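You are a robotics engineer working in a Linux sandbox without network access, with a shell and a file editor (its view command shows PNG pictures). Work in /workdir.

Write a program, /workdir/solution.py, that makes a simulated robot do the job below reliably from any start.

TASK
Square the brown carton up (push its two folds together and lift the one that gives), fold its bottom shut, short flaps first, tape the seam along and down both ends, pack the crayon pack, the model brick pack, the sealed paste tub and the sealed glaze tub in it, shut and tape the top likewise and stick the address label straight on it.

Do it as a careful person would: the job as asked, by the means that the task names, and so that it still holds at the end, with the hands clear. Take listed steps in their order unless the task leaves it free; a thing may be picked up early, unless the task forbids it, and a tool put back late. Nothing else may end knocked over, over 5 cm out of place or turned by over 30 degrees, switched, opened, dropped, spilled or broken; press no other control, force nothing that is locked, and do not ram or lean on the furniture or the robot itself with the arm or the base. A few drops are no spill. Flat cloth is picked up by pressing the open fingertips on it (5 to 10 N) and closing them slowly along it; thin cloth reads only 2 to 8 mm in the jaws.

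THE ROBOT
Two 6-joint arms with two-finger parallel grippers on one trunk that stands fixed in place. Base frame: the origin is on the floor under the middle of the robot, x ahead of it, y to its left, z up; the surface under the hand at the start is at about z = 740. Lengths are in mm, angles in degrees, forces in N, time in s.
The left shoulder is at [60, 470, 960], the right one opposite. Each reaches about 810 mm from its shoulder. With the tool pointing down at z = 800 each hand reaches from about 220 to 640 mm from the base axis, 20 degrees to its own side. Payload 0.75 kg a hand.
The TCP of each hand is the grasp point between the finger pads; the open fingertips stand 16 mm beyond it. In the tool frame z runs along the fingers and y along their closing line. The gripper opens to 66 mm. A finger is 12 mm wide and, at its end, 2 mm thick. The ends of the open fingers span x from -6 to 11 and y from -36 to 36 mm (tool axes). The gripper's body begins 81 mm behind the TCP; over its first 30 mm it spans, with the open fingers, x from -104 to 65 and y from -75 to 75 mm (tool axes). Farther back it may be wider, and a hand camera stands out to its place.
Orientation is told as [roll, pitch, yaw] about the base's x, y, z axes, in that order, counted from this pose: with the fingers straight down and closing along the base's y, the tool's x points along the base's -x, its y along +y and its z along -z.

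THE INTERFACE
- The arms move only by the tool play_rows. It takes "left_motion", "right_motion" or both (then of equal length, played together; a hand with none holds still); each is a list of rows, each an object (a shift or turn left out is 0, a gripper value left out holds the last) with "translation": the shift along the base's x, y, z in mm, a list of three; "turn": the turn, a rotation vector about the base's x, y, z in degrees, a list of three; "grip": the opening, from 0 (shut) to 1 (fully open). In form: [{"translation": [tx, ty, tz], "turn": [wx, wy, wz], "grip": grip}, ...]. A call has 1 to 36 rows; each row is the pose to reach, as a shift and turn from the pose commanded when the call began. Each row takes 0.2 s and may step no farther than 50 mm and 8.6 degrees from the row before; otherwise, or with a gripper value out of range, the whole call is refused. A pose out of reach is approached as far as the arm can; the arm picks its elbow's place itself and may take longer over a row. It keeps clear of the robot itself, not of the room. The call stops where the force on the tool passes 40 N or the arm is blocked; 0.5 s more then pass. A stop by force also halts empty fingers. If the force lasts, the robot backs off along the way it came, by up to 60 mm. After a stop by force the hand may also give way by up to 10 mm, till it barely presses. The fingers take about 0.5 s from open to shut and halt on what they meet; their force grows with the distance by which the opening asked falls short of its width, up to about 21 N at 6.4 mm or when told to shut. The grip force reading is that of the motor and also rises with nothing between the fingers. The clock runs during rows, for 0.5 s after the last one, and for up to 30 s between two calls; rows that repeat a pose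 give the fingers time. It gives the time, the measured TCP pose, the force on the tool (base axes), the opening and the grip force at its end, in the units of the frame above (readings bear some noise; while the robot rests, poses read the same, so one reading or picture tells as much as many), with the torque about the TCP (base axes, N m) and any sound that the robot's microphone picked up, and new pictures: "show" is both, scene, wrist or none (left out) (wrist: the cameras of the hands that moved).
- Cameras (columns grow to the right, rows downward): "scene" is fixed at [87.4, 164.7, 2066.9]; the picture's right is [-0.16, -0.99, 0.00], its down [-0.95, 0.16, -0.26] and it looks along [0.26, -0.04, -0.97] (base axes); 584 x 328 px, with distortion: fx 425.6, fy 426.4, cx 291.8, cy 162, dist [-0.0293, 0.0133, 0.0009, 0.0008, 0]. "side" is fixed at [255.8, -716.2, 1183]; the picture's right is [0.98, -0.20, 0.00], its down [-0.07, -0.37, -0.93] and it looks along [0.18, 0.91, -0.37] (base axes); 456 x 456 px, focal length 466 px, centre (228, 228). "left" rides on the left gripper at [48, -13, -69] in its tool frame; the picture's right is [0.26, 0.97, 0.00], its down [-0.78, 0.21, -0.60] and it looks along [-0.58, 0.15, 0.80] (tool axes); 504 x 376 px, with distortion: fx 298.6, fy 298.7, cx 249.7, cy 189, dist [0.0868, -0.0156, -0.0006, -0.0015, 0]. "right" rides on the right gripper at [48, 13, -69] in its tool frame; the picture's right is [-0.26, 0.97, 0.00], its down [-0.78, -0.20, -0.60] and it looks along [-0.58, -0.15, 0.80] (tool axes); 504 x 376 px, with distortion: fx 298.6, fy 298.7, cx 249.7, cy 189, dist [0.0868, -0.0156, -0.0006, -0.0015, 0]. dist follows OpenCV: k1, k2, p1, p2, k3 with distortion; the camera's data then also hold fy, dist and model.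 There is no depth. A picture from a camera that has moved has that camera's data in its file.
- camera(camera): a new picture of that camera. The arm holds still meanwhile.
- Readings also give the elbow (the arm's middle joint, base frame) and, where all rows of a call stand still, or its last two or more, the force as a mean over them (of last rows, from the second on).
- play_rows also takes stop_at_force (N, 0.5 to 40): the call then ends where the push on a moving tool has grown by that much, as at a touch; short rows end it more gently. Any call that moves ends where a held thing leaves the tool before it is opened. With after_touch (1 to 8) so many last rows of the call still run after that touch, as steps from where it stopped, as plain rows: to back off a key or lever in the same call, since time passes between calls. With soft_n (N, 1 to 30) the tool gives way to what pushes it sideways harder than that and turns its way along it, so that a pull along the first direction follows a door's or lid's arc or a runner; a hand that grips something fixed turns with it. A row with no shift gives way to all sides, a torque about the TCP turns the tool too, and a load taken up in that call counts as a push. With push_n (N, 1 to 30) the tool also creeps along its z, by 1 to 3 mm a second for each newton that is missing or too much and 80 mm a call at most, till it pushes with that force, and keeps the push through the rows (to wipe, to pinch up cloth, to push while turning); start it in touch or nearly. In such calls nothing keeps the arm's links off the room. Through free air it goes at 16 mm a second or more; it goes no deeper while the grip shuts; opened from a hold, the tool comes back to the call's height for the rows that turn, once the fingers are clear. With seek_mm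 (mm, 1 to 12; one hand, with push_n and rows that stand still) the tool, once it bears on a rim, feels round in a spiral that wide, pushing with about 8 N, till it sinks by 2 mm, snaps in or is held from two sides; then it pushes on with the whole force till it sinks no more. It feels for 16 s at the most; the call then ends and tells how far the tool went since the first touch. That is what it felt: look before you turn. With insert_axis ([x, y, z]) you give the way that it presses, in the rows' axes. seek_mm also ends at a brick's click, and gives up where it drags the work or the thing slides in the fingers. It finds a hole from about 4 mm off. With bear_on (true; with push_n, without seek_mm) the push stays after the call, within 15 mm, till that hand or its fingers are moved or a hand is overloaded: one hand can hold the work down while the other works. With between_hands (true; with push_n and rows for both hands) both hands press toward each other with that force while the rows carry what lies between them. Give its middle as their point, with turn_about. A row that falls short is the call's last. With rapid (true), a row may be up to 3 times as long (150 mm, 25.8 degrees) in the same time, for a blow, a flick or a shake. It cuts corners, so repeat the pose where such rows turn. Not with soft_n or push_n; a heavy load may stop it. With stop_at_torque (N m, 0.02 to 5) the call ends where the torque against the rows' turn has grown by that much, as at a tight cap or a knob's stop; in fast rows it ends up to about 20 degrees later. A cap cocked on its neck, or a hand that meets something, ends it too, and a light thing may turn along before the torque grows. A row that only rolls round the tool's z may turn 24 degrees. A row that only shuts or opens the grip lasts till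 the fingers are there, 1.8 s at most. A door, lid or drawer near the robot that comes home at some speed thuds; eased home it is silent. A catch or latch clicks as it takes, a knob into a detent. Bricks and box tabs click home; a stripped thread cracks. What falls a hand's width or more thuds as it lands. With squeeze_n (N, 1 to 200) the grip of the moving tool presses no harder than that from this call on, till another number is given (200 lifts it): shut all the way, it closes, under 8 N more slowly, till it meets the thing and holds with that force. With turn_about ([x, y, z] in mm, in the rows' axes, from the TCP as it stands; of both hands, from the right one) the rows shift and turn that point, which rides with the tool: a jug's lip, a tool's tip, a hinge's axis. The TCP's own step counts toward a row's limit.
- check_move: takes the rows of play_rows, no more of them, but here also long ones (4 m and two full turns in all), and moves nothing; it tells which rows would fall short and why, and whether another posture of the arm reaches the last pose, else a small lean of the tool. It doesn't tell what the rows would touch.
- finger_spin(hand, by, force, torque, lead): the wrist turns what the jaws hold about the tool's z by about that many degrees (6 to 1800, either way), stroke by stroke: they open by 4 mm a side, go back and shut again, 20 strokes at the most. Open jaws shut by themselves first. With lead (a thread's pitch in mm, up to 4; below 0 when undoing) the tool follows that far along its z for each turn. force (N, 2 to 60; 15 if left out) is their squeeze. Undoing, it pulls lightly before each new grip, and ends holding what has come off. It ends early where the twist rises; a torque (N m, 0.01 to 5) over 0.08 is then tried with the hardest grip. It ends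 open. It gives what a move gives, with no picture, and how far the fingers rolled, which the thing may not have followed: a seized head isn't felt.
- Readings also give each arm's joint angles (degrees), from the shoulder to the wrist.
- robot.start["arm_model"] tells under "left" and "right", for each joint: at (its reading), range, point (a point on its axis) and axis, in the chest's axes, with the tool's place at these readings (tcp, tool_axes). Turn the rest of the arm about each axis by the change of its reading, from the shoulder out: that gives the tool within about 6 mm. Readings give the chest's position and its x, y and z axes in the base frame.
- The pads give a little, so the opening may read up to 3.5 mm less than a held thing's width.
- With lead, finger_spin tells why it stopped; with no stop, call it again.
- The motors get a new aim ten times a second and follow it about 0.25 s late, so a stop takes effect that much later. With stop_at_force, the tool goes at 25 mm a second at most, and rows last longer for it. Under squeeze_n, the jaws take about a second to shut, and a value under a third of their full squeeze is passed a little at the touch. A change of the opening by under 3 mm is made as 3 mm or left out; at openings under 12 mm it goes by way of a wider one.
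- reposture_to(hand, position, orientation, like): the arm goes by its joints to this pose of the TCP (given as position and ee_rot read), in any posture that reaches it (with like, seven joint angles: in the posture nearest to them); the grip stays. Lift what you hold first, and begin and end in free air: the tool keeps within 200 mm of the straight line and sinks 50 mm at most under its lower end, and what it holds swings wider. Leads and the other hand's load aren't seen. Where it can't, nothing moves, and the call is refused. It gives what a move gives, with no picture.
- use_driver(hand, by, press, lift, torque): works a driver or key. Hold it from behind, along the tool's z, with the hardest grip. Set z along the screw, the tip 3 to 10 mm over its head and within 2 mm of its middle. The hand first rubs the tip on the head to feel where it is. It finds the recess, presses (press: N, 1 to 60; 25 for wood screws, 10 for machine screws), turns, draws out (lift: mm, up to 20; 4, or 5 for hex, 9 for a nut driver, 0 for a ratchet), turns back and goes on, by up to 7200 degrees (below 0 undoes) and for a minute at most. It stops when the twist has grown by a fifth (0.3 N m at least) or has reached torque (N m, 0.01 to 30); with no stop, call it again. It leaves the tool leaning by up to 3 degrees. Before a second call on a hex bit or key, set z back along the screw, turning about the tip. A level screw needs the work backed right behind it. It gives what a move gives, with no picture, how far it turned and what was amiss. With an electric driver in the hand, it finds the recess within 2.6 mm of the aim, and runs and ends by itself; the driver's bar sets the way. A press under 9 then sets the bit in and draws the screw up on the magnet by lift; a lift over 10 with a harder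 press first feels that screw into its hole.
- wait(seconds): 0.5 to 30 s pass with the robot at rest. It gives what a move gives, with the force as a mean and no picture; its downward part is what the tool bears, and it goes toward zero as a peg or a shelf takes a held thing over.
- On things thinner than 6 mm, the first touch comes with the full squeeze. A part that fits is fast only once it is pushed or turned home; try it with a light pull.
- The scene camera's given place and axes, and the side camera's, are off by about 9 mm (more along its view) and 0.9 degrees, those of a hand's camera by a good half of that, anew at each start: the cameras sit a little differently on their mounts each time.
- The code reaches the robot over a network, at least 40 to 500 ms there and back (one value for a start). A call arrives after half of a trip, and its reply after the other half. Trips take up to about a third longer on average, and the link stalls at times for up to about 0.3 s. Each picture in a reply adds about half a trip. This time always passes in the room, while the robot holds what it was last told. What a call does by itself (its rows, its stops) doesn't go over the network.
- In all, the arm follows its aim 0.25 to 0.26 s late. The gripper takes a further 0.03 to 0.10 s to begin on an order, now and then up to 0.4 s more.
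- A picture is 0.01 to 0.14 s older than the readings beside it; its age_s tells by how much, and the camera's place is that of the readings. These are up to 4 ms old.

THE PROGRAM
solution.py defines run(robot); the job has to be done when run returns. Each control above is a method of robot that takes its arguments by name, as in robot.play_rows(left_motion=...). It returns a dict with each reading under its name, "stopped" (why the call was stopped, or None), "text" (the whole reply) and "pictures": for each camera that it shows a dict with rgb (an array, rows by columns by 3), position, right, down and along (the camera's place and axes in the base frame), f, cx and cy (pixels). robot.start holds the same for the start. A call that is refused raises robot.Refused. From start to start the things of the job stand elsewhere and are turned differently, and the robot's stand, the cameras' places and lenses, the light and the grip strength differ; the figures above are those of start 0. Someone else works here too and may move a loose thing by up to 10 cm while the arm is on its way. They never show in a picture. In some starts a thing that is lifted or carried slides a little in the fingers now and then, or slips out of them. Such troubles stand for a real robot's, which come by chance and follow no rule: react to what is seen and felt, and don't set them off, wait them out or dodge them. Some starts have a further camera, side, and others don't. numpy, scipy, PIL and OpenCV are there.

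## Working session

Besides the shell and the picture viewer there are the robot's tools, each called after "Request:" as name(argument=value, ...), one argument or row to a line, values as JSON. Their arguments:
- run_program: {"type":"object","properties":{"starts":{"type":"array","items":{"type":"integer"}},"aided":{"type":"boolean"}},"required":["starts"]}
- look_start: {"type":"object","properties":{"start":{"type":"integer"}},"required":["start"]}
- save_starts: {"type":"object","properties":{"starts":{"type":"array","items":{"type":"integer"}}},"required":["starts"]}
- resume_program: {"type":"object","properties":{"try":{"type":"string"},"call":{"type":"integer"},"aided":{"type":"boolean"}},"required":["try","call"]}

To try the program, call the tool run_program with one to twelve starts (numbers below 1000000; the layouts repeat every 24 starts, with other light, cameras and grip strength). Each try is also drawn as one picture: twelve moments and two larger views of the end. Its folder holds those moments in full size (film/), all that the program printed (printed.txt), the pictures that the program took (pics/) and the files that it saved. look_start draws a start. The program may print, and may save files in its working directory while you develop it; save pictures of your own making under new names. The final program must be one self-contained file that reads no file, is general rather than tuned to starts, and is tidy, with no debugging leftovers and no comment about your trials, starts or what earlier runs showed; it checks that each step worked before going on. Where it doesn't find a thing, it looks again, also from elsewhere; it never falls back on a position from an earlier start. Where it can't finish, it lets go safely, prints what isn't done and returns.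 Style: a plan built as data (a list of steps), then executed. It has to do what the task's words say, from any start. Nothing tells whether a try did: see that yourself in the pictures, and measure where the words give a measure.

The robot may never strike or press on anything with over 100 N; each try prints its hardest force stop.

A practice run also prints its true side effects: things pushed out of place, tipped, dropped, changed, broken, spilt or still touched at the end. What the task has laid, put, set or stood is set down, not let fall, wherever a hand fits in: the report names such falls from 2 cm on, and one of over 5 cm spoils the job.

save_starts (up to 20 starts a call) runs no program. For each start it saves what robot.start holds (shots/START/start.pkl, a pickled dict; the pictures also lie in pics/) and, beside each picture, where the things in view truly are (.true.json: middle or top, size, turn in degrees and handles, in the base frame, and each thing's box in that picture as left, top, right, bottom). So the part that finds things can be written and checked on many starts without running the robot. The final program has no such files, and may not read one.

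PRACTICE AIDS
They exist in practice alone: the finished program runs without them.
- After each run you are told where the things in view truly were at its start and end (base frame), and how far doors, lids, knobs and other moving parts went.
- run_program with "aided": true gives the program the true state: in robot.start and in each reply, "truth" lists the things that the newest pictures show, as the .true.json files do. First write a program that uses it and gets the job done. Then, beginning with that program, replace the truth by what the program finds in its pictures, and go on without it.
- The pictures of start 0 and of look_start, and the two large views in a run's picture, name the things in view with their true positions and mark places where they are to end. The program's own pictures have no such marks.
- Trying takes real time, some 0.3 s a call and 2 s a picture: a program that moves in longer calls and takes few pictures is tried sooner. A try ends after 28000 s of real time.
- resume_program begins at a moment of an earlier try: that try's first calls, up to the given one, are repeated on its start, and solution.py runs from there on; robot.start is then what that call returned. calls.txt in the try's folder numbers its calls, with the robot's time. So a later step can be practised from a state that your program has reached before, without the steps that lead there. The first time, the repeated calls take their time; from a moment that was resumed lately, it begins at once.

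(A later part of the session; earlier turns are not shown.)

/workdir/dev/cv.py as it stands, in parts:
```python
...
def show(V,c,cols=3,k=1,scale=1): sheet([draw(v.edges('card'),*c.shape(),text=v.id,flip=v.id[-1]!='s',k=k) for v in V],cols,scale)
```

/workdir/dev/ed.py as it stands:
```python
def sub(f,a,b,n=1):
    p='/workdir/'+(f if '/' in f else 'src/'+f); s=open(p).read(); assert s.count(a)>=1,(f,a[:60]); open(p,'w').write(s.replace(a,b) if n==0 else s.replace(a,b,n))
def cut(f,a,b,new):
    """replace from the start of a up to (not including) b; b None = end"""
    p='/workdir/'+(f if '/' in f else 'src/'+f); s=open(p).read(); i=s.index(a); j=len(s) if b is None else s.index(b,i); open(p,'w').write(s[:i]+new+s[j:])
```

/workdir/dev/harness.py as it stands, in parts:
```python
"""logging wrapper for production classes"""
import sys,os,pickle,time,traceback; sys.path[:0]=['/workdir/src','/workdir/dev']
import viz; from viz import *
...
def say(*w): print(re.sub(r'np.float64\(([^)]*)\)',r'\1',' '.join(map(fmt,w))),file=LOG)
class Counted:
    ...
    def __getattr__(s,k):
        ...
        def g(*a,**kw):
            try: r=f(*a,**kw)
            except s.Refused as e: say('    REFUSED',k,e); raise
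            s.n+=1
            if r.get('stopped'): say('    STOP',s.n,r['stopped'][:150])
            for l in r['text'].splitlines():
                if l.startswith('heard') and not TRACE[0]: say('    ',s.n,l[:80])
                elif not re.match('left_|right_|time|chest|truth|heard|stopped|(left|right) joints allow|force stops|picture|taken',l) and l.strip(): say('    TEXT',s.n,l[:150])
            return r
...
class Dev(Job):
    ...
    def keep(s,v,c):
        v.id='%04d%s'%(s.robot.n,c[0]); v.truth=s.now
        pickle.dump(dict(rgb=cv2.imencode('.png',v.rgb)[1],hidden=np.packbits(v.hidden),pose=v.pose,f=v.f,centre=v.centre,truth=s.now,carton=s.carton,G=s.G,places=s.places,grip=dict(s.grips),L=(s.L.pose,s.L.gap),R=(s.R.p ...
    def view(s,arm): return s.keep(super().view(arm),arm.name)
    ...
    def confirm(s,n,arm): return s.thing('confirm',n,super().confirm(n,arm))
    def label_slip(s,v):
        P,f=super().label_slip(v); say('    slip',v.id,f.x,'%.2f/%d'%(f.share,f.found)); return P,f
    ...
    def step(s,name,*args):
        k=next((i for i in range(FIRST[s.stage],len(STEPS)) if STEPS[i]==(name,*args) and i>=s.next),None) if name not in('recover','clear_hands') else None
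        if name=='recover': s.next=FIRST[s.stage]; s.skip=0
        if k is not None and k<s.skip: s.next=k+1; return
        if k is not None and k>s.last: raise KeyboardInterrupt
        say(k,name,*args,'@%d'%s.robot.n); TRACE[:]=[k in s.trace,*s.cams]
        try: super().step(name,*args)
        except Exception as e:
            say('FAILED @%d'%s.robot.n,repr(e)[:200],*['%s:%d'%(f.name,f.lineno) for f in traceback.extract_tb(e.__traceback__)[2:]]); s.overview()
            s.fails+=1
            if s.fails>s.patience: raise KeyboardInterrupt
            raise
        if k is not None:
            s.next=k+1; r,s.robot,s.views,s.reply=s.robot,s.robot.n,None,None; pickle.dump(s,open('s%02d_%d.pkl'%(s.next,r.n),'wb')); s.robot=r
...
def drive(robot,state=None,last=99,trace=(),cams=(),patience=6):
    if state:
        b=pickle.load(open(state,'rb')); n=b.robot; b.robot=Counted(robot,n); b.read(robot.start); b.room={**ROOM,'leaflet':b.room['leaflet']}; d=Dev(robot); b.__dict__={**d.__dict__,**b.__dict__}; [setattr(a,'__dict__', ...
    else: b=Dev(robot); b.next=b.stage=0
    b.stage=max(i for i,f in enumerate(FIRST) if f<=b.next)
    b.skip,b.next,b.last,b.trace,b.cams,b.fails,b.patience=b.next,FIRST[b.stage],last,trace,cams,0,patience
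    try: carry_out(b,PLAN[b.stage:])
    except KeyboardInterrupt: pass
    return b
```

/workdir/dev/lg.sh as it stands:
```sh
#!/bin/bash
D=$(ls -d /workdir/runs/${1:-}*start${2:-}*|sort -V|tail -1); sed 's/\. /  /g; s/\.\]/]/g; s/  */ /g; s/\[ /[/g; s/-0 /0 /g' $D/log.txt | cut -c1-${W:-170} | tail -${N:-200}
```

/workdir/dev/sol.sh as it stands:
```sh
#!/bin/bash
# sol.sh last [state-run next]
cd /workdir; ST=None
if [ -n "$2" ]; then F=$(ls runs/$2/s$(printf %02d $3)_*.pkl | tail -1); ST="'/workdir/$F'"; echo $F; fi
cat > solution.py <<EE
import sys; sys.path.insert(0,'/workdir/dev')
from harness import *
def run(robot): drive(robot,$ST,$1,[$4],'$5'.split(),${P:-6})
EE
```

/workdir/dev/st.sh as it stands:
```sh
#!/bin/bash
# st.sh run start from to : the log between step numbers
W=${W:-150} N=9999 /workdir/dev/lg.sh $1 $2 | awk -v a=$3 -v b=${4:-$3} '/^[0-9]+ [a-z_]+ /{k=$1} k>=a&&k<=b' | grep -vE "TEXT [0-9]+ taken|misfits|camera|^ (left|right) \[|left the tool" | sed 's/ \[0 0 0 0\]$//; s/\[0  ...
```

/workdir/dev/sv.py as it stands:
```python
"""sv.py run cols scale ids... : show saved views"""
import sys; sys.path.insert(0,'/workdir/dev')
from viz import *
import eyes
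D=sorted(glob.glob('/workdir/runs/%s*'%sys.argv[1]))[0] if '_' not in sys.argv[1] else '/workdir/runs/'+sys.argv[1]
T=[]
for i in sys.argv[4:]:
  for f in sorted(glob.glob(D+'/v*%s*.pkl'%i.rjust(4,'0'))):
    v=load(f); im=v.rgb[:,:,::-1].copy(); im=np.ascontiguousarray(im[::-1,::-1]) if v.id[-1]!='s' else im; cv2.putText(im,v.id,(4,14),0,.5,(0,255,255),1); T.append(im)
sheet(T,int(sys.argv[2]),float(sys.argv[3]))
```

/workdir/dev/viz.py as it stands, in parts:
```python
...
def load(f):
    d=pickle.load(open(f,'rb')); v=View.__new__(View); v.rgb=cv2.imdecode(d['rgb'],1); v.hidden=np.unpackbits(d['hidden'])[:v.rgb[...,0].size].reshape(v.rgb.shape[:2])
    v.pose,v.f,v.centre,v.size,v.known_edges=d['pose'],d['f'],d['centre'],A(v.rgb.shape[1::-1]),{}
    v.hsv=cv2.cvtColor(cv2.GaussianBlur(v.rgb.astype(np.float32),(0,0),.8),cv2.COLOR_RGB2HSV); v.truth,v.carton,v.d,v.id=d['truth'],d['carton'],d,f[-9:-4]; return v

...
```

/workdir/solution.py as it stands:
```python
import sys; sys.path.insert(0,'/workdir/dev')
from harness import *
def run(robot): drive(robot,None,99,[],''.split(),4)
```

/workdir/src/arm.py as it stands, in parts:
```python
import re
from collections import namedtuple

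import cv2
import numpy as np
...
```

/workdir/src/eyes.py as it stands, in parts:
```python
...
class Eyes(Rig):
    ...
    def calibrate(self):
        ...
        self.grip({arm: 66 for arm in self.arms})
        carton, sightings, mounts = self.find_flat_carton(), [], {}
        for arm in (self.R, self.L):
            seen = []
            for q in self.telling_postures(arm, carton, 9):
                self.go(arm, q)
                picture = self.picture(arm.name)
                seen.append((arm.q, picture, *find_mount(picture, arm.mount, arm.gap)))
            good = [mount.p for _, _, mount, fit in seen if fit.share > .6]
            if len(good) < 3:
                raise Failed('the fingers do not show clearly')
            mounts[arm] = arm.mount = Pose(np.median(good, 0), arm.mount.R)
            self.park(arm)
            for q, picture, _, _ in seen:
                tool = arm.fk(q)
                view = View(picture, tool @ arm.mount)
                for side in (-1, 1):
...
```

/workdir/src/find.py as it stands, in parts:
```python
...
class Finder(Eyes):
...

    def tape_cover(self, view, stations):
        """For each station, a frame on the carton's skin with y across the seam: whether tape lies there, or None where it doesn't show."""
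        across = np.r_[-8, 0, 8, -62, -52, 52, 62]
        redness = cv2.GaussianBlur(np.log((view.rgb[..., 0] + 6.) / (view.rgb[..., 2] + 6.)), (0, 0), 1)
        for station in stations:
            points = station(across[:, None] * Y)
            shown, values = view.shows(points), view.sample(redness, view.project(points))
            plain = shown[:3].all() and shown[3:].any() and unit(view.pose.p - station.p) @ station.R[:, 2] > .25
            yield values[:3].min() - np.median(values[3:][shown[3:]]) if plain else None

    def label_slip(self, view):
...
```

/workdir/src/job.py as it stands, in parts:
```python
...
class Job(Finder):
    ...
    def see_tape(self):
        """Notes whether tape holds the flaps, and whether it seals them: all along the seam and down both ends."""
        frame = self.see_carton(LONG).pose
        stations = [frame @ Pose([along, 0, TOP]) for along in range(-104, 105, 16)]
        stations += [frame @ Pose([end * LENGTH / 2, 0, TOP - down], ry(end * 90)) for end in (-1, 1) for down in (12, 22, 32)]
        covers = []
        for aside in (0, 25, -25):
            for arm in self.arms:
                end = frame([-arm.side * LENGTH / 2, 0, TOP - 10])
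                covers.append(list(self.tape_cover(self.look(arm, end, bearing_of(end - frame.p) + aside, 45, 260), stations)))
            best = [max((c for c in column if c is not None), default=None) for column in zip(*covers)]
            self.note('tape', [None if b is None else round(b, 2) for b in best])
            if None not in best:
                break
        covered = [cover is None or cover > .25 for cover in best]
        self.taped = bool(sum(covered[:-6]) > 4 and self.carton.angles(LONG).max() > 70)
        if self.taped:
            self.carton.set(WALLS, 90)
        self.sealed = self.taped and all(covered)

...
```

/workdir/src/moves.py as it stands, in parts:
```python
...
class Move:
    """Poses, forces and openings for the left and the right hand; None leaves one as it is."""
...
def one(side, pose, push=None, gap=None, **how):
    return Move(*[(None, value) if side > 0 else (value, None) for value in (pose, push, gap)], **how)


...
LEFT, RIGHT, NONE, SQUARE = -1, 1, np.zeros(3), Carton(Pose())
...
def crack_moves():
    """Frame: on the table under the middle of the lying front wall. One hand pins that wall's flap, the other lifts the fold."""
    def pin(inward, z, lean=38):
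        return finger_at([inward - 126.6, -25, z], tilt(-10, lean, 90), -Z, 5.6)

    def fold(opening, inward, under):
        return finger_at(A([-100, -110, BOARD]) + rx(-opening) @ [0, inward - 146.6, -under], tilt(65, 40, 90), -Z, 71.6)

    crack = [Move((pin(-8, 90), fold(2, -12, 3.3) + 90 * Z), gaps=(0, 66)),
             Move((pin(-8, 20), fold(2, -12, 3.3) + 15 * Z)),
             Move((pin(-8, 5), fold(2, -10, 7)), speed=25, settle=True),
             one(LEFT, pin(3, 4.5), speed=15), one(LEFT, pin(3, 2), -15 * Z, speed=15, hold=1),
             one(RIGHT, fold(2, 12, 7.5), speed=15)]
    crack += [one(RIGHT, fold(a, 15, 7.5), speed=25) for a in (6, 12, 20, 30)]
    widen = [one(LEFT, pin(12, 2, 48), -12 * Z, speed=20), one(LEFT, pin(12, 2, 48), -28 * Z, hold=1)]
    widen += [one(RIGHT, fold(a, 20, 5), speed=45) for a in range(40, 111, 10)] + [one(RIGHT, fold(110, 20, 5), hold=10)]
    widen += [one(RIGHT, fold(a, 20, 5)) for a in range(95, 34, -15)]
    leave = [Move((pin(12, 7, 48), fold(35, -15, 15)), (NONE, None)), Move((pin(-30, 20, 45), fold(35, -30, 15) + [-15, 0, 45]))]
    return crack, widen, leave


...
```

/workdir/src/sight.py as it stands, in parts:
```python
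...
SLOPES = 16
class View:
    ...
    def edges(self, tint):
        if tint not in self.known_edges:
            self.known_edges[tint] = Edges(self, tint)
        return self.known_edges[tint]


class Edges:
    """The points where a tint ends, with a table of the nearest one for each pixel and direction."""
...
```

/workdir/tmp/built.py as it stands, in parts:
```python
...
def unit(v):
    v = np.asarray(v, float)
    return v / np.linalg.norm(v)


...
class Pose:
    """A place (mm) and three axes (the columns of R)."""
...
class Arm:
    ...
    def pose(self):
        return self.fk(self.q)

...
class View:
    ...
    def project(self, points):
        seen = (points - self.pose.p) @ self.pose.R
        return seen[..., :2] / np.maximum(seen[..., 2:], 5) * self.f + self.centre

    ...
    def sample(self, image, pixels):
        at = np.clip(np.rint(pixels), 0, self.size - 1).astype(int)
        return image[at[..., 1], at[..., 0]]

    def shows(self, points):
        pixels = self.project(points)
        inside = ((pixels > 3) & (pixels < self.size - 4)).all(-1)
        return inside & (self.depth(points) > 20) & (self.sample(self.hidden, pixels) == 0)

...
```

```bash
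cd /workdir; ls runs | tail -9; tail -5 runs/107_start217/log.txt | cut -c1-200; cat runs/107_start217/printed.txt | tail; tail -3 runs/107_start217/calls.txt; ls -la --time-style=full-iso runs/107_start2*/calls.txt runs/107_start2*/solution.py | cut -c25-; free -m; dmesg 2>/dev/null | tail -5; ps aux --sort=-rss | head -5 | cut -c1-200
```

```text
106_start106
107_start217
107_start218
107_start219
107_start221
107_start222
107_start224
107_start225
107_start226
0 calibrate @0
70 175.2 s play_rows
71 178.1 s play_rows
72 179.1 s reposture_to
  1474 1970-01-01 00:00:00.000000000 +0000 runs/107_start217/calls.txt
   121 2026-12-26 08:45:25.170563042 +0000 runs/107_start217/solution.py
   121 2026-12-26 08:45:37.400521473 +0000 runs/107_start218/solution.py
   121 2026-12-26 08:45:37.205924834 +0000 runs/107_start219/solution.py
 25501 1970-01-01 00:00:00.000000000 +0000 runs/107_start221/calls.txt
   121 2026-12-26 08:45:38.083312518 +0000 runs/107_start221/solution.py
 24889 1970-01-01 00:00:00.000000000 +0000 runs/107_start222/calls.txt
   121 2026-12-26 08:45:24.680181671 +0000 runs/107_start222/solution.py
 26744 1970-01-01 00:00:00.000000000 +0000 runs/107_start224/calls.txt
   121 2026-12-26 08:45:25.505120992 +0000 runs/107_start224/solution.py
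 35020 1970-01-01 00:00:00.000000000 +0000 runs/107_start225/calls.txt
   121 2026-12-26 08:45:24.952272945 +0000 runs/107_start225/solution.py
   121 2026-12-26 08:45:37.317227878 +0000 runs/107_start226/solution.py
               total        used        free      shared  buff/cache   available
Mem:            3984         366        3376          13         477        3617
Swap:              0           0           0
USER       PID %CPU %MEM    VSZ   RSS TTY      STAT START   TIME COMMAND
root         1  0.5  0.3  67356 15100 ?        S<Ll Dec25   3:06 /process_api --firecracker-init --addr 0.0.0.0:2024 --max-ws-buffer-size 32768 --block-local-connections --log-vsock-port 5002 --contro
agent     1091  0.0  0.1   7112  4236 ?        R    09:35   0:00 ps aux --sort=-rss
agent      444  0.0  0.0   6216  3716 ?        Ss   Dec25   0:01 bash /dev/fd/3
```

```bash
cd /workdir; dev/st.sh 107 225 3 | head -20 | cut -c1-170;  dev/st.sh 107 225 27 31 | grep -v heard | head -24 | cut -c1-170; dev/st.sh 107 224 9 10 | cut -c1-150
```

```text
3 open_up @141
 STOP 150 stopped in row 5 (right hand): the force on the tool passed its limit at 40 N (the readings are from after the stop); the commanded pose is 
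 TEXT 150 stops so far: 1, the hardest at 40 N
 TEXT 151 stops so far: 1, the hardest at 40 N
 TEXT 152 stops so far: 1, the hardest at 40 N
FAILED @152 Stopped('stopped in row 5 (right hand): the force on the tool passed its limit at 40 N (the readings are from after the stop); the command
None recover @153
 TEXT 154 stops so far: 1, the hardest at 40 N
 TEXT 155 stops so far: 1, the hardest at 40 N
 TEXT 156 stops so far: 1, the hardest at 40 N
 TEXT 157 stops so far: 1, the hardest at 40 N
 TEXT 158 stops so far: 1, the hardest at 40 N
 TEXT 159 stops so far: 1, the hardest at 40 N
 TEXT 160 stops so far: 1, the hardest at 40 N
 TEXT 161 stops so far: 1, the hardest at 40 N
 TEXT 162 stops so far: 1, the hardest at 40 N
 TEXT 163 stops so far: 1, the hardest at 40 N
 TEXT 164 stops so far: 1, the hardest at 40 N
 TEXT 166 stops so far: 1, the hardest at 40 N
 TEXT 167 stops so far: 1, the hardest at 40 N
27 fold_long_flaps @922
 TEXT 923 stops so far: 1, the hardest at 40 N
 TEXT 924 stops so far: 1, the hardest at 40 N
 TEXT 925 stops so far: 1, the hardest at 40 N
 TEXT 926 stops so far: 1, the hardest at 40 N
 TEXT 927 stops so far: 1, the hardest at 40 N
 TEXT 928 stops so far: 1, the hardest at 40 N
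 TEXT 929 stops so far: 1, the hardest at 40 N
 TEXT 930 stops so far: 1, the hardest at 40 N
 TEXT 931 stops so far: 1, the hardest at 40 N
 TEXT 932 stops so far: 1, the hardest at 40 N
 TEXT 933 stops so far: 1, the hardest at 40 N
 TEXT 934 stops so far: 1, the hardest at 40 N
 OFF 934 left [14 6 5] [66 45 58 5 28 21]
 TEXT 935 stops so far: 1, the hardest at 40 N
 TEXT 936 stops so far: 1, the hardest at 40 N
 TEXT 937 stops so far: 1, the hardest at 40 N
 TEXT 938 stops so far: 1, the hardest at 40 N
 TEXT 939 stops so far: 1, the hardest at 40 N
 TEXT 940 stops so far: 1, the hardest at 40 N
 TEXT 941 stops so far: 1, the hardest at 40 N
 TEXT 942 stops so far: 1, the hardest at 40 N
 TEXT 943 stops so far: 1, the hardest at 40 N
 TEXT 944 stops so far: 1, the hardest at 40 N
9 bring_to_work @312
10 fold_long_flaps @312
 carton 0346r [395 -110 867] 110 open 93 [90 90 91 90] share 0.60/533 e 0 [94 98 90 90]
FAILED @348 Failed('the carton has moved out of good reach') fold_long_flaps:319
None recover @349
 carton 0358l [396 -111 867] 111 open 93 [95 98 54 56] share 0.65/680 e 0 [94 98 53 53]
9 bring_to_work @362
 carton 0388l [400 -111 867] 115 open 91 [95 98 53 55] share 0.69/613 e 0 [94 98 53 53]
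10 fold_long_flaps @395
 carton 0429r [399 -112 867] 115 open 92 [90 90 92 90] share 0.64/541 e -1 [94 98 90 90]
```

```bash
cd /workdir; sed -i 's/|force stops|picture|taken/|force stops|stops so far|picture|taken/' dev/harness.py; sed -i 's/grep -vE "TEXT \[0-9\]+ taken|/grep -vE "TEXT [0-9]+ (taken|stops so)|/' dev/st.sh; python3 - <<'EE'
import sys; sys.path.insert(0,'/workdir/dev')
from ed import *
sub('dev/harness.py',"say(k,name,*args,'@%d'%s.robot.n);","u=resource.getrusage(0); say(k,name,*args,'@%d'%s.robot.n,'%dMB %ds'%(u.ru_maxrss/1024,u.ru_utime+u.ru_stime));")
sub('dev/harness.py',"import sys,os,","import resource,sys,os,")
EE
dev/st.sh 107 225 27 31 | grep -v heard | head -22 | cut -c1-190; dev/st.sh 107 225 3 3| cut -c1-150; ls -la runs/107_start218 runs/107_start226 | head -20
```

```text
27 fold_long_flaps @922
 OFF 934 left [14 6 5] [66 45 58 5 28 21]
 carton 0956r [419 -128 792] 112 open 87 [90 90 95 93] share 0.53/397 e -1 [97 92 90 90]
28 fetch_gun @958
 find tape gun 964 [707 -362 769] e
 confirm tape gun 971 [706 -361 769] e
29 tape @977
 grip 981 pitch -1.0 roll 2.1 [0.5 -1 0.3] share 0.61/46 e [-1.2 1.4 0.3]
 grip 985 pitch -0.6 roll 0.9 [1.4 -1 0.9] share 0.62/54 e [-2.7 0.8 0.2]
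30 put_back tape gun @1045
31 check_tape @1051
 carton 1055l [418 -128 792] 112 open 87 [90 90 64 92] share 0.49/417 e -1 [97 92 90 90]
 tape [0.15, 0.7, 0.73, 0.71, 0.69, 0.68, 0.67, 0.65, 0.62, 0.67, 0.7, 0.67, 0.67, 0.73, 0.87, 0.85, 0.81, 0.91, 0.95, 0.91]
FAILED @1067 Failed('the tape does not cover the seam and both ends') check_tape:433
None recover @1068
 carton 1075l [418 -127 792] 112 open 87 [90 90 90 90] share 0.42/375 e -1 [97 92 90 90]
27 fold_long_flaps @1079
 OFF 1103 left [10 11 -4] [58 46 56 7 50 -33]
 carton 1111r [419 -126 792] 112 open 86 [90 90 90 90] share 0.29/239 e -2 [97 92 90 90]
28 fetch_gun @1113
 find tape gun 1119 [707 -366 769] e
 confirm tape gun 1126 [707 -365 769] e
3 open_up @141
 STOP 150 stopped in row 5 (right hand): the force on the tool passed its limit at 40 N (the readings are from after the stop); the commanded pose is 
FAILED @152 Stopped('stopped in row 5 (right hand): the force on the tool passed its limit at 40 N (the readings are from after the stop); the command
None recover @153
 carton 0165l [510 -81 746] 93 open 2 [0 0 0 0] share 0.90/582 e 0
3 open_up @177
 crack (25, 320, 360) (25, 326, 379)
 carton 0218l [513 -51 796] 94 open 45 [0 0 0 0] share 0.78/558 e -1
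runs/107_start218:
total 340
drwxr-xr-x   4 agent agent   4096 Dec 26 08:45 .
drwxr-xr-x 129 agent agent   4096 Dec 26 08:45 ..
drwxr-xr-x   2 agent agent   4096 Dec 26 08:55 .link
-rw-r--r--   1 agent agent     15 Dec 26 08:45 log.txt
drwxr-xr-x   2 agent agent   4096 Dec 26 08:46 pics
-rw-r--r--   1 agent agent      0 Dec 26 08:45 printed.txt
-rw-r--r--   1 agent agent    121 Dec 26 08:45 solution.py
-rw-r--r--   1 agent agent   5502 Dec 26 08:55 track.txt
-rw-r--r--   1 agent agent 312733 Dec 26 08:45 v0008s.pkl

runs/107_start226:
total 348
drwxr-xr-x   4 agent agent   4096 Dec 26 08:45 .
drwxr-xr-x 129 agent agent   4096 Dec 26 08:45 ..
drwxr-xr-x   2 agent agent   4096 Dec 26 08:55 .link
-rw-r--r--   1 agent agent     15 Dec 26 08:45 log.txt
drwxr-xr-x   2 agent agent   4096 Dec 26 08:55 pics
-rw-r--r--   1 agent agent      0 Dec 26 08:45 printed.txt
```

```bash
cd /workdir; ls runs/107_start225/v10[56]*; dev/st.sh 107 225 31 | grep "tape \[" | cut -c1-150;  python3 dev/sv.py 107_start225 2 1.3 1063 1067l 1067r
```

```text
runs/107_start225/v1055l.pkl
runs/107_start225/v1060r.pkl
runs/107_start225/v1061s.pkl
runs/107_start225/v1064l.pkl
runs/107_start225/v1067r.pkl
runs/107_start225/v1068s.pkl
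 tape [0.15, 0.7, 0.73, 0.71, 0.69, 0.68, 0.67, 0.65, 0.62, 0.67, 0.7, 0.67, 0.67, 0.73, 0.87, 0.85, 0.81, 0.91, 0.95, 0.91]
 tape [-0.07, 0.7, 0.7, 0.7, 0.67, 0.67, 0.63, 0.67, 0.62, 0.66, 0.67, 0.69, 0.68, 0.71, 0.94, 0.93, 0.8, 0.91, 0.88, 0.88]
 tape [0.07, 0.68, 0.68, 0.68, 0.66, 0.64, 0.63, 0.65, 0.62, 0.66, 0.66, 0.66, 0.67, 0.68, 0.95, 0.85, 0.8, 0.92, 0.89, 0.86]
 tape [-0.08, 0.68, 0.68, 0.7, 0.69, 0.65, 0.67, 0.62, 0.66, 0.67, 0.66, 0.71, 0.67, 0.7, 0.89, 0.81, 0.87, 0.9, 0.93, 0.92]
```

View /workdir/m.png

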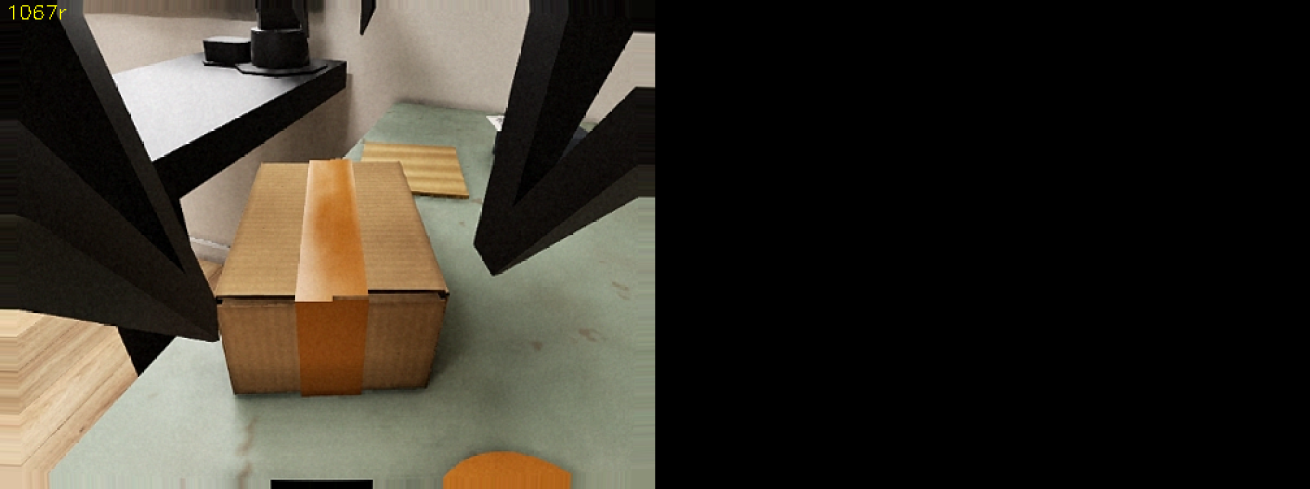

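```bash
cd /workdir; python3 - <<'EE'
import sys; sys.path.insert(0,'/workdir/dev')
from ed import *
cut('find.py','    def tape_cover','    def label_slip','''    def tape_cover(self, view, stations):
        """For each station, a frame on the carton's skin with y across the seam: how much redder or shinier the seam is, or None where it doesn't show."""
        across, light = np.r_[-8, 0, 8, -62, -52, 52, 62], cv2.GaussianBlur(np.log(view.rgb + 6.), (0, 0), 1)
        for station in stations:
            points = station(across[:, None] * Y)
            shown, (red, blue) = view.shows(points), (view.sample(light[..., k], view.project(points)) for k in (0, 2))
            plain = shown[:3].all() and shown[3:].any() and unit(view.pose.p - station.p) @ station.R[:, 2] > .25
            yield np.max([values[:3] - np.median(values[3:][shown[3:]]) for values in (red - blue, red)], 0).min() if plain else None

''')
sub('job.py',"            if None not in best:\n","            if None not in best and min(best) > .25:\n")
EE
cat > tmp/p.py <<'EE'
import sys; sys.path.insert(0,'/workdir/dev')
from harness import *
for run,ids in (('107_start225',['1064l','1067r','0956r','0918l']),('107_start224',['0346r'])):
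  for i in ids:
    f=glob.glob(f'/workdir/runs/{run}/v{i}.pkl')
    if not f: continue
    d=pickle.load(open(f[0],'rb')); v=load(f[0]); frame=d['carton'].pose
    st=[frame @ Pose([along, 0, TOP]) for along in range(-104, 105, 16)]+[frame @ Pose([end * LENGTH / 2, 0, TOP - down], ry(end * 90)) for end in (-1, 1) for down in (12, 22, 32)]
    print(i,[None if c is None else round(float(c),2) for c in Finder.tape_cover(None,v,st)])
EE
python3 tmp/p.py; awk '$1>=141 && $1<=152' runs/107_start225/track.txt | cut -d' ' -f1-15 ; dev/st.sh 107 225 2 | cut -c1-140; sed -n 146,151p runs/107_start225/calls.txt
```

```text
1064l [0.15, 0.7, 0.73, 0.71, 0.69, 0.68, 0.67, 0.65, 0.62, 0.67, 0.7, 0.67, 0.67, 0.73, None, None, None, 0.91, 0.95, 0.91]
1067r [0.42, 0.16, 0.12, 0.23, 0.42, 0.63, 0.67, 0.57, 0.28, 0.16, 0.18, 0.12, 0.15, 0.3, 0.87, 0.85, 0.81, None, None, None]
0956r [0.06, 0.01, 0.01, 0.01, 0.02, 0.01, -0.01, 0.01, -0.0, 0.01, 0.03, 0.04, 0.03, None, None, None, None, None, None, None]
0346r [0.07, 0.01, 0.01, -0.01, 0.0, 0.02, -0.02, 0.01, 0.02, 0.03, 0.01, 0.02, -0.03, None, None, None, None, None, None, None]
142 1 0 13.398 12.992 122.608 65.385 37.404 -13.419 -0.146 0.071 -0.236 -0.38 0.072 0.166
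144 -1 0 50.279 23.419 66.635 2.158 74.926 -15.586 -0.161 0.067 -0.116 0.152 -0.076 -0.15
145 -1 0 70.068 44.507 69.964 -40.747 50.72 -5.092 0.24 0.381 -0.891 0.493 0.49 -0.281
147 -1 0 70.153 51.938 70.321 -45.165 45.176 1.966 0.008 0.214 -0.374 0.531 -0.076 -0.311
147 1 0 13.445 25.05 123.974 85.196 33.48 -36.961 0.156 -0.004 -0.155 0.138 0.201 -0.41
148 -1 0 70.171 53.755 69.932 -46.115 44.21 3.39 -0.038 -0.122 -0.208 -0.156 0.114 0.335
148 1 0 13.769 28.413 123.632 90.45 33.109 -42.768 0.639 -0.795 -0.372 0.888 0.039 -0.527
149 -1 0 70.171 53.755 69.932 -46.115 44.21 3.39 -0.021 0.357 0.127 0.146 -0.256 0.002
149 1 0 13.769 28.413 123.632 90.45 33.109 -42.768 0.084 -0.925 -0.125 -0.832 0.23 -0.35
2 line_up @80
 carton 0083l [508 -87 746] 95 open 2 [0 0 0 0] share 0.89/578 e 0
 carton 0109l [510 -83 746] 91 open 2 [0 0 0 0] share 0.92/619 e 0
 carton 0136l [510 -82 745] 93 open 1 [0 0 0 0] share 0.93/601 e -1
2 line_up @170
 carton 0173l [510 -81 745] 93 open 1 [0 0 0 0] share 0.89/576 e -1
146 361.9 s reposture_to
147 364.6 s play_rows
148 366.7 s play_rows
149 369.1 s play_rows
150 371.1 s play_rows
151 372.3 s reposture_to
```

```bash
cd /workdir; python3 - <<'EE'
import sys; sys.path.insert(0,'/workdir/dev')
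from ed import *
sub('moves.py',"""             Move((pin(-8, 5), fold(2, -10, 7)), speed=25, settle=True),
""","""             Move((pin(-8, 5), fold(2, -10, 1)), speed=25, settle=True), one(RIGHT, fold(2, -10, 7), speed=15),
""")
EE
cat > tmp/p.py <<'EE'
import resource,time,sys; t=time.time()
def m(s): u=resource.getrusage(0); print(s,u.ru_maxrss//1024,'MB',round(u.ru_utime+u.ru_stime,1),round(time.time()-t,1))
sys.path.insert(0,'/workdir/dev')
import numpy,cv2,scipy.optimize; m('libs')
from harness import *; m('harness')
v=load(glob.glob('/workdir/runs/107_start225/v00*r.pkl')[0]); m('load')
e=v.edges('card'); m('edges'); print({k:(x.shape,x.dtype) for k,x in vars(e).items() if hasattr(x,'shape')} if hasattr(e,'__dict__') else type(e))
EE
python3 tmp/p.py; sed -n 1,400p src/sight.py | sed -n 28,243p
```

```text
libs 89 MB 0.6 0.4
harness 96 MB 0.7 0.5
load 104 MB 0.7 0.5
edges 127 MB 0.7 0.5
{'points': ((3065, 2), dtype('float32')), 'nearest': ((16, 376, 504), dtype('int32'))}
        self.hidden = np.any([(m < 9) | (m > n - 4) for m, n in zip(maps, self.size)], 0).astype(np.uint8)
        self.known_edges = {}

    def project(self, points):
        seen = (points - self.pose.p) @ self.pose.R
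        return seen[..., :2] / np.maximum(seen[..., 2:], 5) * self.f + self.centre

    def depth(self, points):
        return (points - self.pose.p) @ self.pose.R[:, 2]

    def on_level(self, pixels, z):
        rays = np.insert((pixels - self.centre) / self.f, 2, 1, axis=-1) @ self.pose.R.T
        return self.pose.p + rays * ((z - self.pose.p[2]) / np.minimum(rays[..., 2:], -1e-3))

    def sample(self, image, pixels):
        at = np.clip(np.rint(pixels), 0, self.size - 1).astype(int)
        return image[at[..., 1], at[..., 0]]

    def shows(self, points):
        pixels = self.project(points)
        inside = ((pixels > 3) & (pixels < self.size - 4)).all(-1)
        return inside & (self.depth(points) > 20) & (self.sample(self.hidden, pixels) == 0)

    def hide_hull(self, points):
        hull = cv2.convexHull(np.clip(self.project(points), -4000, 4000).astype(np.int32))
        cv2.fillConvexPoly(self.hidden, hull, 1)
        cv2.polylines(self.hidden, [hull], True, 1, 7)

    def hide_balls(self, middles, radii):
        for (u, v), depth, radius in zip(self.project(middles), self.depth(middles), radii):
            if depth > radius + 20:
                cv2.circle(self.hidden, (int(u), int(v)), int(radius * self.f[0] / depth + 3), 1, -1)

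    def tinted(self, tint):
        shades = (self.hsv[..., 0] + 30) % 360 - 30, self.hsv[..., 1], self.hsv[..., 2]
        return np.all([(low <= s) & (s <= high + 1e-3) for s, (low, high) in zip(shades, TINTS[tint])], 0)

    def edges(self, tint):
        if tint not in self.known_edges:
            self.known_edges[tint] = Edges(self, tint)
        return self.known_edges[tint]


class Edges:
    """The points where a tint ends, with a table of the nearest one for each pixel and direction."""

    def __init__(self, view, tint):
        self.view = view
        signal = cv2.GaussianBlur(view.rgb.astype(np.float32) @ A(TINTS[tint][3], np.float32), (0, 0), 1)
        gx, gy = (cv2.Scharr(signal, -1, *d) / -32 for d in ((1, 0), (0, 1)))
        power, slope = np.hypot(gx, gy), np.arctan2(gy, gx)
        u, v = np.meshgrid(*(np.arange(n, dtype=np.float32) for n in view.size))
        back, ahead = (cv2.remap(power, u + k * np.cos(slope), v + k * np.sin(slope), cv2.INTER_LINEAR) for k in (-1, 1))
        floor = np.maximum(max(1.4, 3.2 * np.median(power)), .25 * cv2.dilate(power, np.ones((7, 7))))
        near_tint = cv2.dilate(view.tinted(tint).astype(np.uint8), np.ones((7, 7))) > 0
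        keep = (power > back) & (power >= ahead) & (power > floor) & near_tint & (view.hidden == 0)
        _, chains, sizes, _ = cv2.connectedComponentsWithStats(keep.astype(np.uint8))
        keep &= sizes[chains, 4] >= 7
        keep[0, 0] = True
        shift = np.clip(.5 * (back - ahead)[keep] / np.minimum((back + ahead - 2 * power)[keep], -1e-6), -.7, .7)
        self.points = np.column_stack([u[keep] + shift * np.cos(slope[keep]), v[keep] + shift * np.sin(slope[keep])])
        self.points[0] = -1000
        self.nearest = np.zeros((SLOPES, *keep.shape), np.int32)
        for k in range(SLOPES):
            chosen = np.abs(wrap(np.degrees(slope[keep]) - k * 360 / SLOPES)) < 25
            chosen[0] = True
            free = np.ones(keep.shape, np.uint8)
            free[keep] = ~chosen
            labels = cv2.distanceTransformWithLabels(free, cv2.DIST_L2, 5, labelType=cv2.DIST_LABEL_PIXEL)[1]
            self.nearest[k] = np.flatnonzero(chosen)[labels - 1]

    def misses(self, pixels, normals):
        """For points of a line: how far the nearest like edge lies across it, and how far in all."""
        k = np.rint(np.arctan2(normals[..., 1], normals[..., 0]) / 2 / np.pi * SLOPES).astype(int) % SLOPES
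        at = np.clip(np.rint(pixels), 0, self.view.size - 1).astype(int)
        off = self.points[self.nearest[k, at[..., 1], at[..., 0]]] - pixels
        across = (off * normals).sum(-1)
        along = np.abs(off[..., 0] * normals[..., 1] - off[..., 1] * normals[..., 0])
        return across, np.hypot(across, np.maximum(along - 1.5, 0))


def unscreened(eye, points, blocks):
    """Which points no block hides from the eye."""
    if not blocks:
        return np.ones(len(points), bool)
    middles, turns = A([b.pose.p for b in blocks]), A([b.pose.R for b in blocks])
    halves = A([b.size / 2 - .25 for b in blocks])[:, None]
    start, way = (eye - middles[:, None]) @ turns, (points - eye) @ turns + 1e-9
    first, second = (-halves - start) / way, (halves - start) / way
    enter, leave = np.minimum(first, second).max(2), np.maximum(first, second).min(2)
    return ~((enter < leave) & (enter < 1) & (leave > 0)).any(0)


def dots_on(view, lines, blocks, spacing=4, chosen=True):
    """Dots along those parts of the lines that show: line numbers, shares of the line, and the way outward in the picture."""
    ends = view.project(lines)
    run = ends[:, 1] - ends[:, 0]
    length = np.linalg.norm(run, axis=1)
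    normal = np.cross(lines[:, 1] - lines[:, 0], lines[:, 2] - lines[:, 0])
    facing = (normal * (view.pose.p - lines[:, 0])).sum(1) > 0
    counts = np.where(chosen & facing & (view.depth(lines) > 20).all(1) & (length > 1), np.minimum(length / spacing + np.arange(len(lines)) * .618 % 1, 150), 0).astype(int)
    number = np.repeat(np.arange(len(lines)), counts)
    share = (np.arange(len(number)) - np.repeat(np.cumsum(counts) - counts, counts) + .5) / counts[number]
    points = spots(lines, number, share)
    keep = view.shows(points)
    keep[keep] = unscreened(view.pose.p, points[keep], blocks)
    number = number[keep]
    return number, share[keep], run[number, ::-1] * [-1, 1] / length[number, None]


def spots(lines, number, share):
    return lines[..., number, 0, :] * (1 - share[:, None]) + lines[..., number, 1, :] * share[:, None]


def closeness(distance, blur):
    return np.exp(-.5 * np.minimum(distance / blur, 8) ** 2)


def support(sights, lines, blocks, blur=1.5):
    """How many dots of the lines lie on edges, and how many show at all."""
    found = shown = 0
    for edges, chosen in sights:
        number, share, normals = dots_on(edges.view, lines, blocks, chosen=chosen)
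        found += closeness(edges.misses(edges.view.project(spots(lines, number, share)), normals)[1], blur).sum()
        shown += len(number)
    return found, shown


class Fit:
    """Finds the x, expected within spread of 0, at which the lines of shape(x) lie on the pictures' edges.

    Each sight pairs a picture's edges with a choice of the lines that belong on them."""

    def __init__(self, sights, shape, spread, search=True, start=None):
        self.sights, self.shape, self.spread = sights, shape, A(spread, float)
        self.x = np.zeros(len(spread)) if start is None else A(start, float)
        self.sureness = np.zeros((len(spread),) * 2)
        if search:
            self.search(self.spread)
            self.search(self.spread / 4)
        for blurs in ((3, 2, 1.5, 1), (1.5, 1, 1, .8)):
            self.linearise(3)
            self.x = self.x + self.descend(np.zeros((1, len(self.x))), blurs)[0]
        self.found, self.shown = support(sights, *shape(self.x))
        self.share = self.found / max(self.shown, 1)

    def linearise(self, spacing):
        lines, blocks = self.shape(self.x)
        rates = A([self.shape(self.x + step * .05)[0] - lines for step in np.eye(len(self.x))]) / .05
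        self.parts = []
        for edges, chosen in self.sights:
            number, share, normals = dots_on(edges.view, lines, blocks, spacing, chosen)
            points, rate = spots(lines, number, share), spots(rates, number, share)
            pull = ((edges.view.project(points + rate * .05) - edges.view.project(points)) * normals).sum(-1) / .05
            self.parts.append((edges, points, rate, normals, pull))
        self.pull = np.hstack([part[-1] for part in self.parts])

    def misses(self, steps):
        pairs = [edges.misses(edges.view.project(points + np.tensordot(steps, rate, 1)), normals) for edges, points, rate, normals, _ in self.parts]
        return [np.hstack(column) for column in zip(*pairs)]

    def worth(self, steps, blur):
        return closeness(self.misses(steps)[1], blur).sum(1) - .5 * (((self.x + steps) / self.spread) ** 2).sum(1)

    def descend(self, steps, blurs):
        for blur in blurs:
            across, distance = self.misses(steps)
            weighed = (1 + (distance / blur / 1.6) ** 2)[:, None] ** -2 * self.pull / blur ** 2
            self.sureness = weighed[0] @ self.pull.T
            slope = (weighed @ across[..., None])[..., 0] - (self.x + steps) / self.spread ** 2
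            steps = steps + np.linalg.solve(weighed @ self.pull.T + np.diag(self.spread ** -2), slope[..., None])[..., 0]
        return steps

    def search(self, spread):
        self.linearise(8)
        if not self.pull.size:
            return
        blur = np.clip(np.sqrt(((self.pull * spread[:, None]) ** 2).sum(0).mean()) / 3, 2.5, 9)
        steps = np.random.default_rng(1).normal(size=(1500, len(spread))) * spread * np.linspace(0, 1.5, 1500)[:, None] ** .4
        worth = np.concatenate([self.worth(part, blur) for part in np.split(steps, 5)])
        steps = self.descend(steps[np.r_[0, np.argsort(-worth)[:40]]], np.geomspace(blur, 1.2, 9))
        self.x = self.x + steps[self.worth(steps, 1.5).argmax()]


def nudged(pose, x):
    """The pose shifted along x and y, turned about the vertical, raised, and tipped about x and y."""
    x = np.r_[x, np.zeros(6 - len(x))]
    return Pose(pose.p + x[[0, 1, 3]], turn([x[4], x[5], 0]) @ rz(x[2]) @ pose.R)


def ring(radius, z, middle=(0, 0), count=32):
    return A([radius * rz(a)[:, 0] for a in np.arange(count) * 360 / count]) + [*middle, z]


def outline(view, points):
    """The lines round a convex body as this view sees it."""
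    hull = cv2.convexHull(view.project(points).astype(np.float32), clockwise=True, returnPoints=False)[:, 0]
    return border(points[hull])


FINGER_CUTS = ((16, -2.1, 7.7, .3, 2.8), (-20, -14.4, 15.3, 3.5, 17.5), (-60, -24, 24, 3, 33))


def finger_corners(gap, side, cuts=FINGER_CUTS):
    return A([(x, side * (gap / 2 + y), z) for z, *ends in cuts for x in ends[:2] for y in ends[2:]])


def find_mount(picture, mount, gap):
    """Where the camera sits on its hand, from the outlines of the open fingers."""
    view = View(picture, mount)
    for spread in (5, 1.5):
        lines = np.vstack([outline(view, finger_corners(gap, side, FINGER_CUTS[:2])) for side in (-1, 1)])
        lines = lines[lines[:, :2, 2].max(1) > 0]
        fit = Fit([(view.edges('black'), True)], lambda x: (lines - x, []), [spread] * 3)
        view.pose = view.pose + fit.x
    return view.pose, fit
```

```bash
cd /workdir; python3 - <<'EE'
import sys; sys.path.insert(0,'/workdir/dev')
from ed import *
sub('sight.py',"""        self.known_edges = {}
""","")
sub('sight.py',"""    def edges(self, tint):
        if tint not in self.known_edges:
            self.known_edges[tint] = Edges(self, tint)
        return self.known_edges[tint]
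""","""    @lru_cache(8)
    def edges(self, tint):
        return Edges(self, tint)
""")
sub('sight.py',"np.zeros((SLOPES, *keep.shape), np.int32)","np.zeros((SLOPES, *keep.shape), np.uint16)")
sub('arm.py',"from collections import namedtuple\n","from collections import namedtuple\nfrom functools import lru_cache\n")
sub('sight.py',"    return view.pose, fit\n","    return view.pose, fit.share\n")
sub('eyes.py',"for _, _, mount, fit in seen if fit.share > .6]","for _, _, mount, share in seen if share > .6]")
EE
grep -n "known_edges" -r src dev | head; P=4 dev/sol.sh 99
```

```text
dev/viz.py:37:    v.pose,v.f,v.centre,v.size,v.known_edges=d['pose'],d['f'],d['centre'],A(v.rgb.shape[1::-1]),{}
grep: src/__pycache__/sight.cpython-313.pyc: binary file matches
grep: dev/__pycache__/viz.cpython-313.pyc: binary file matches
```

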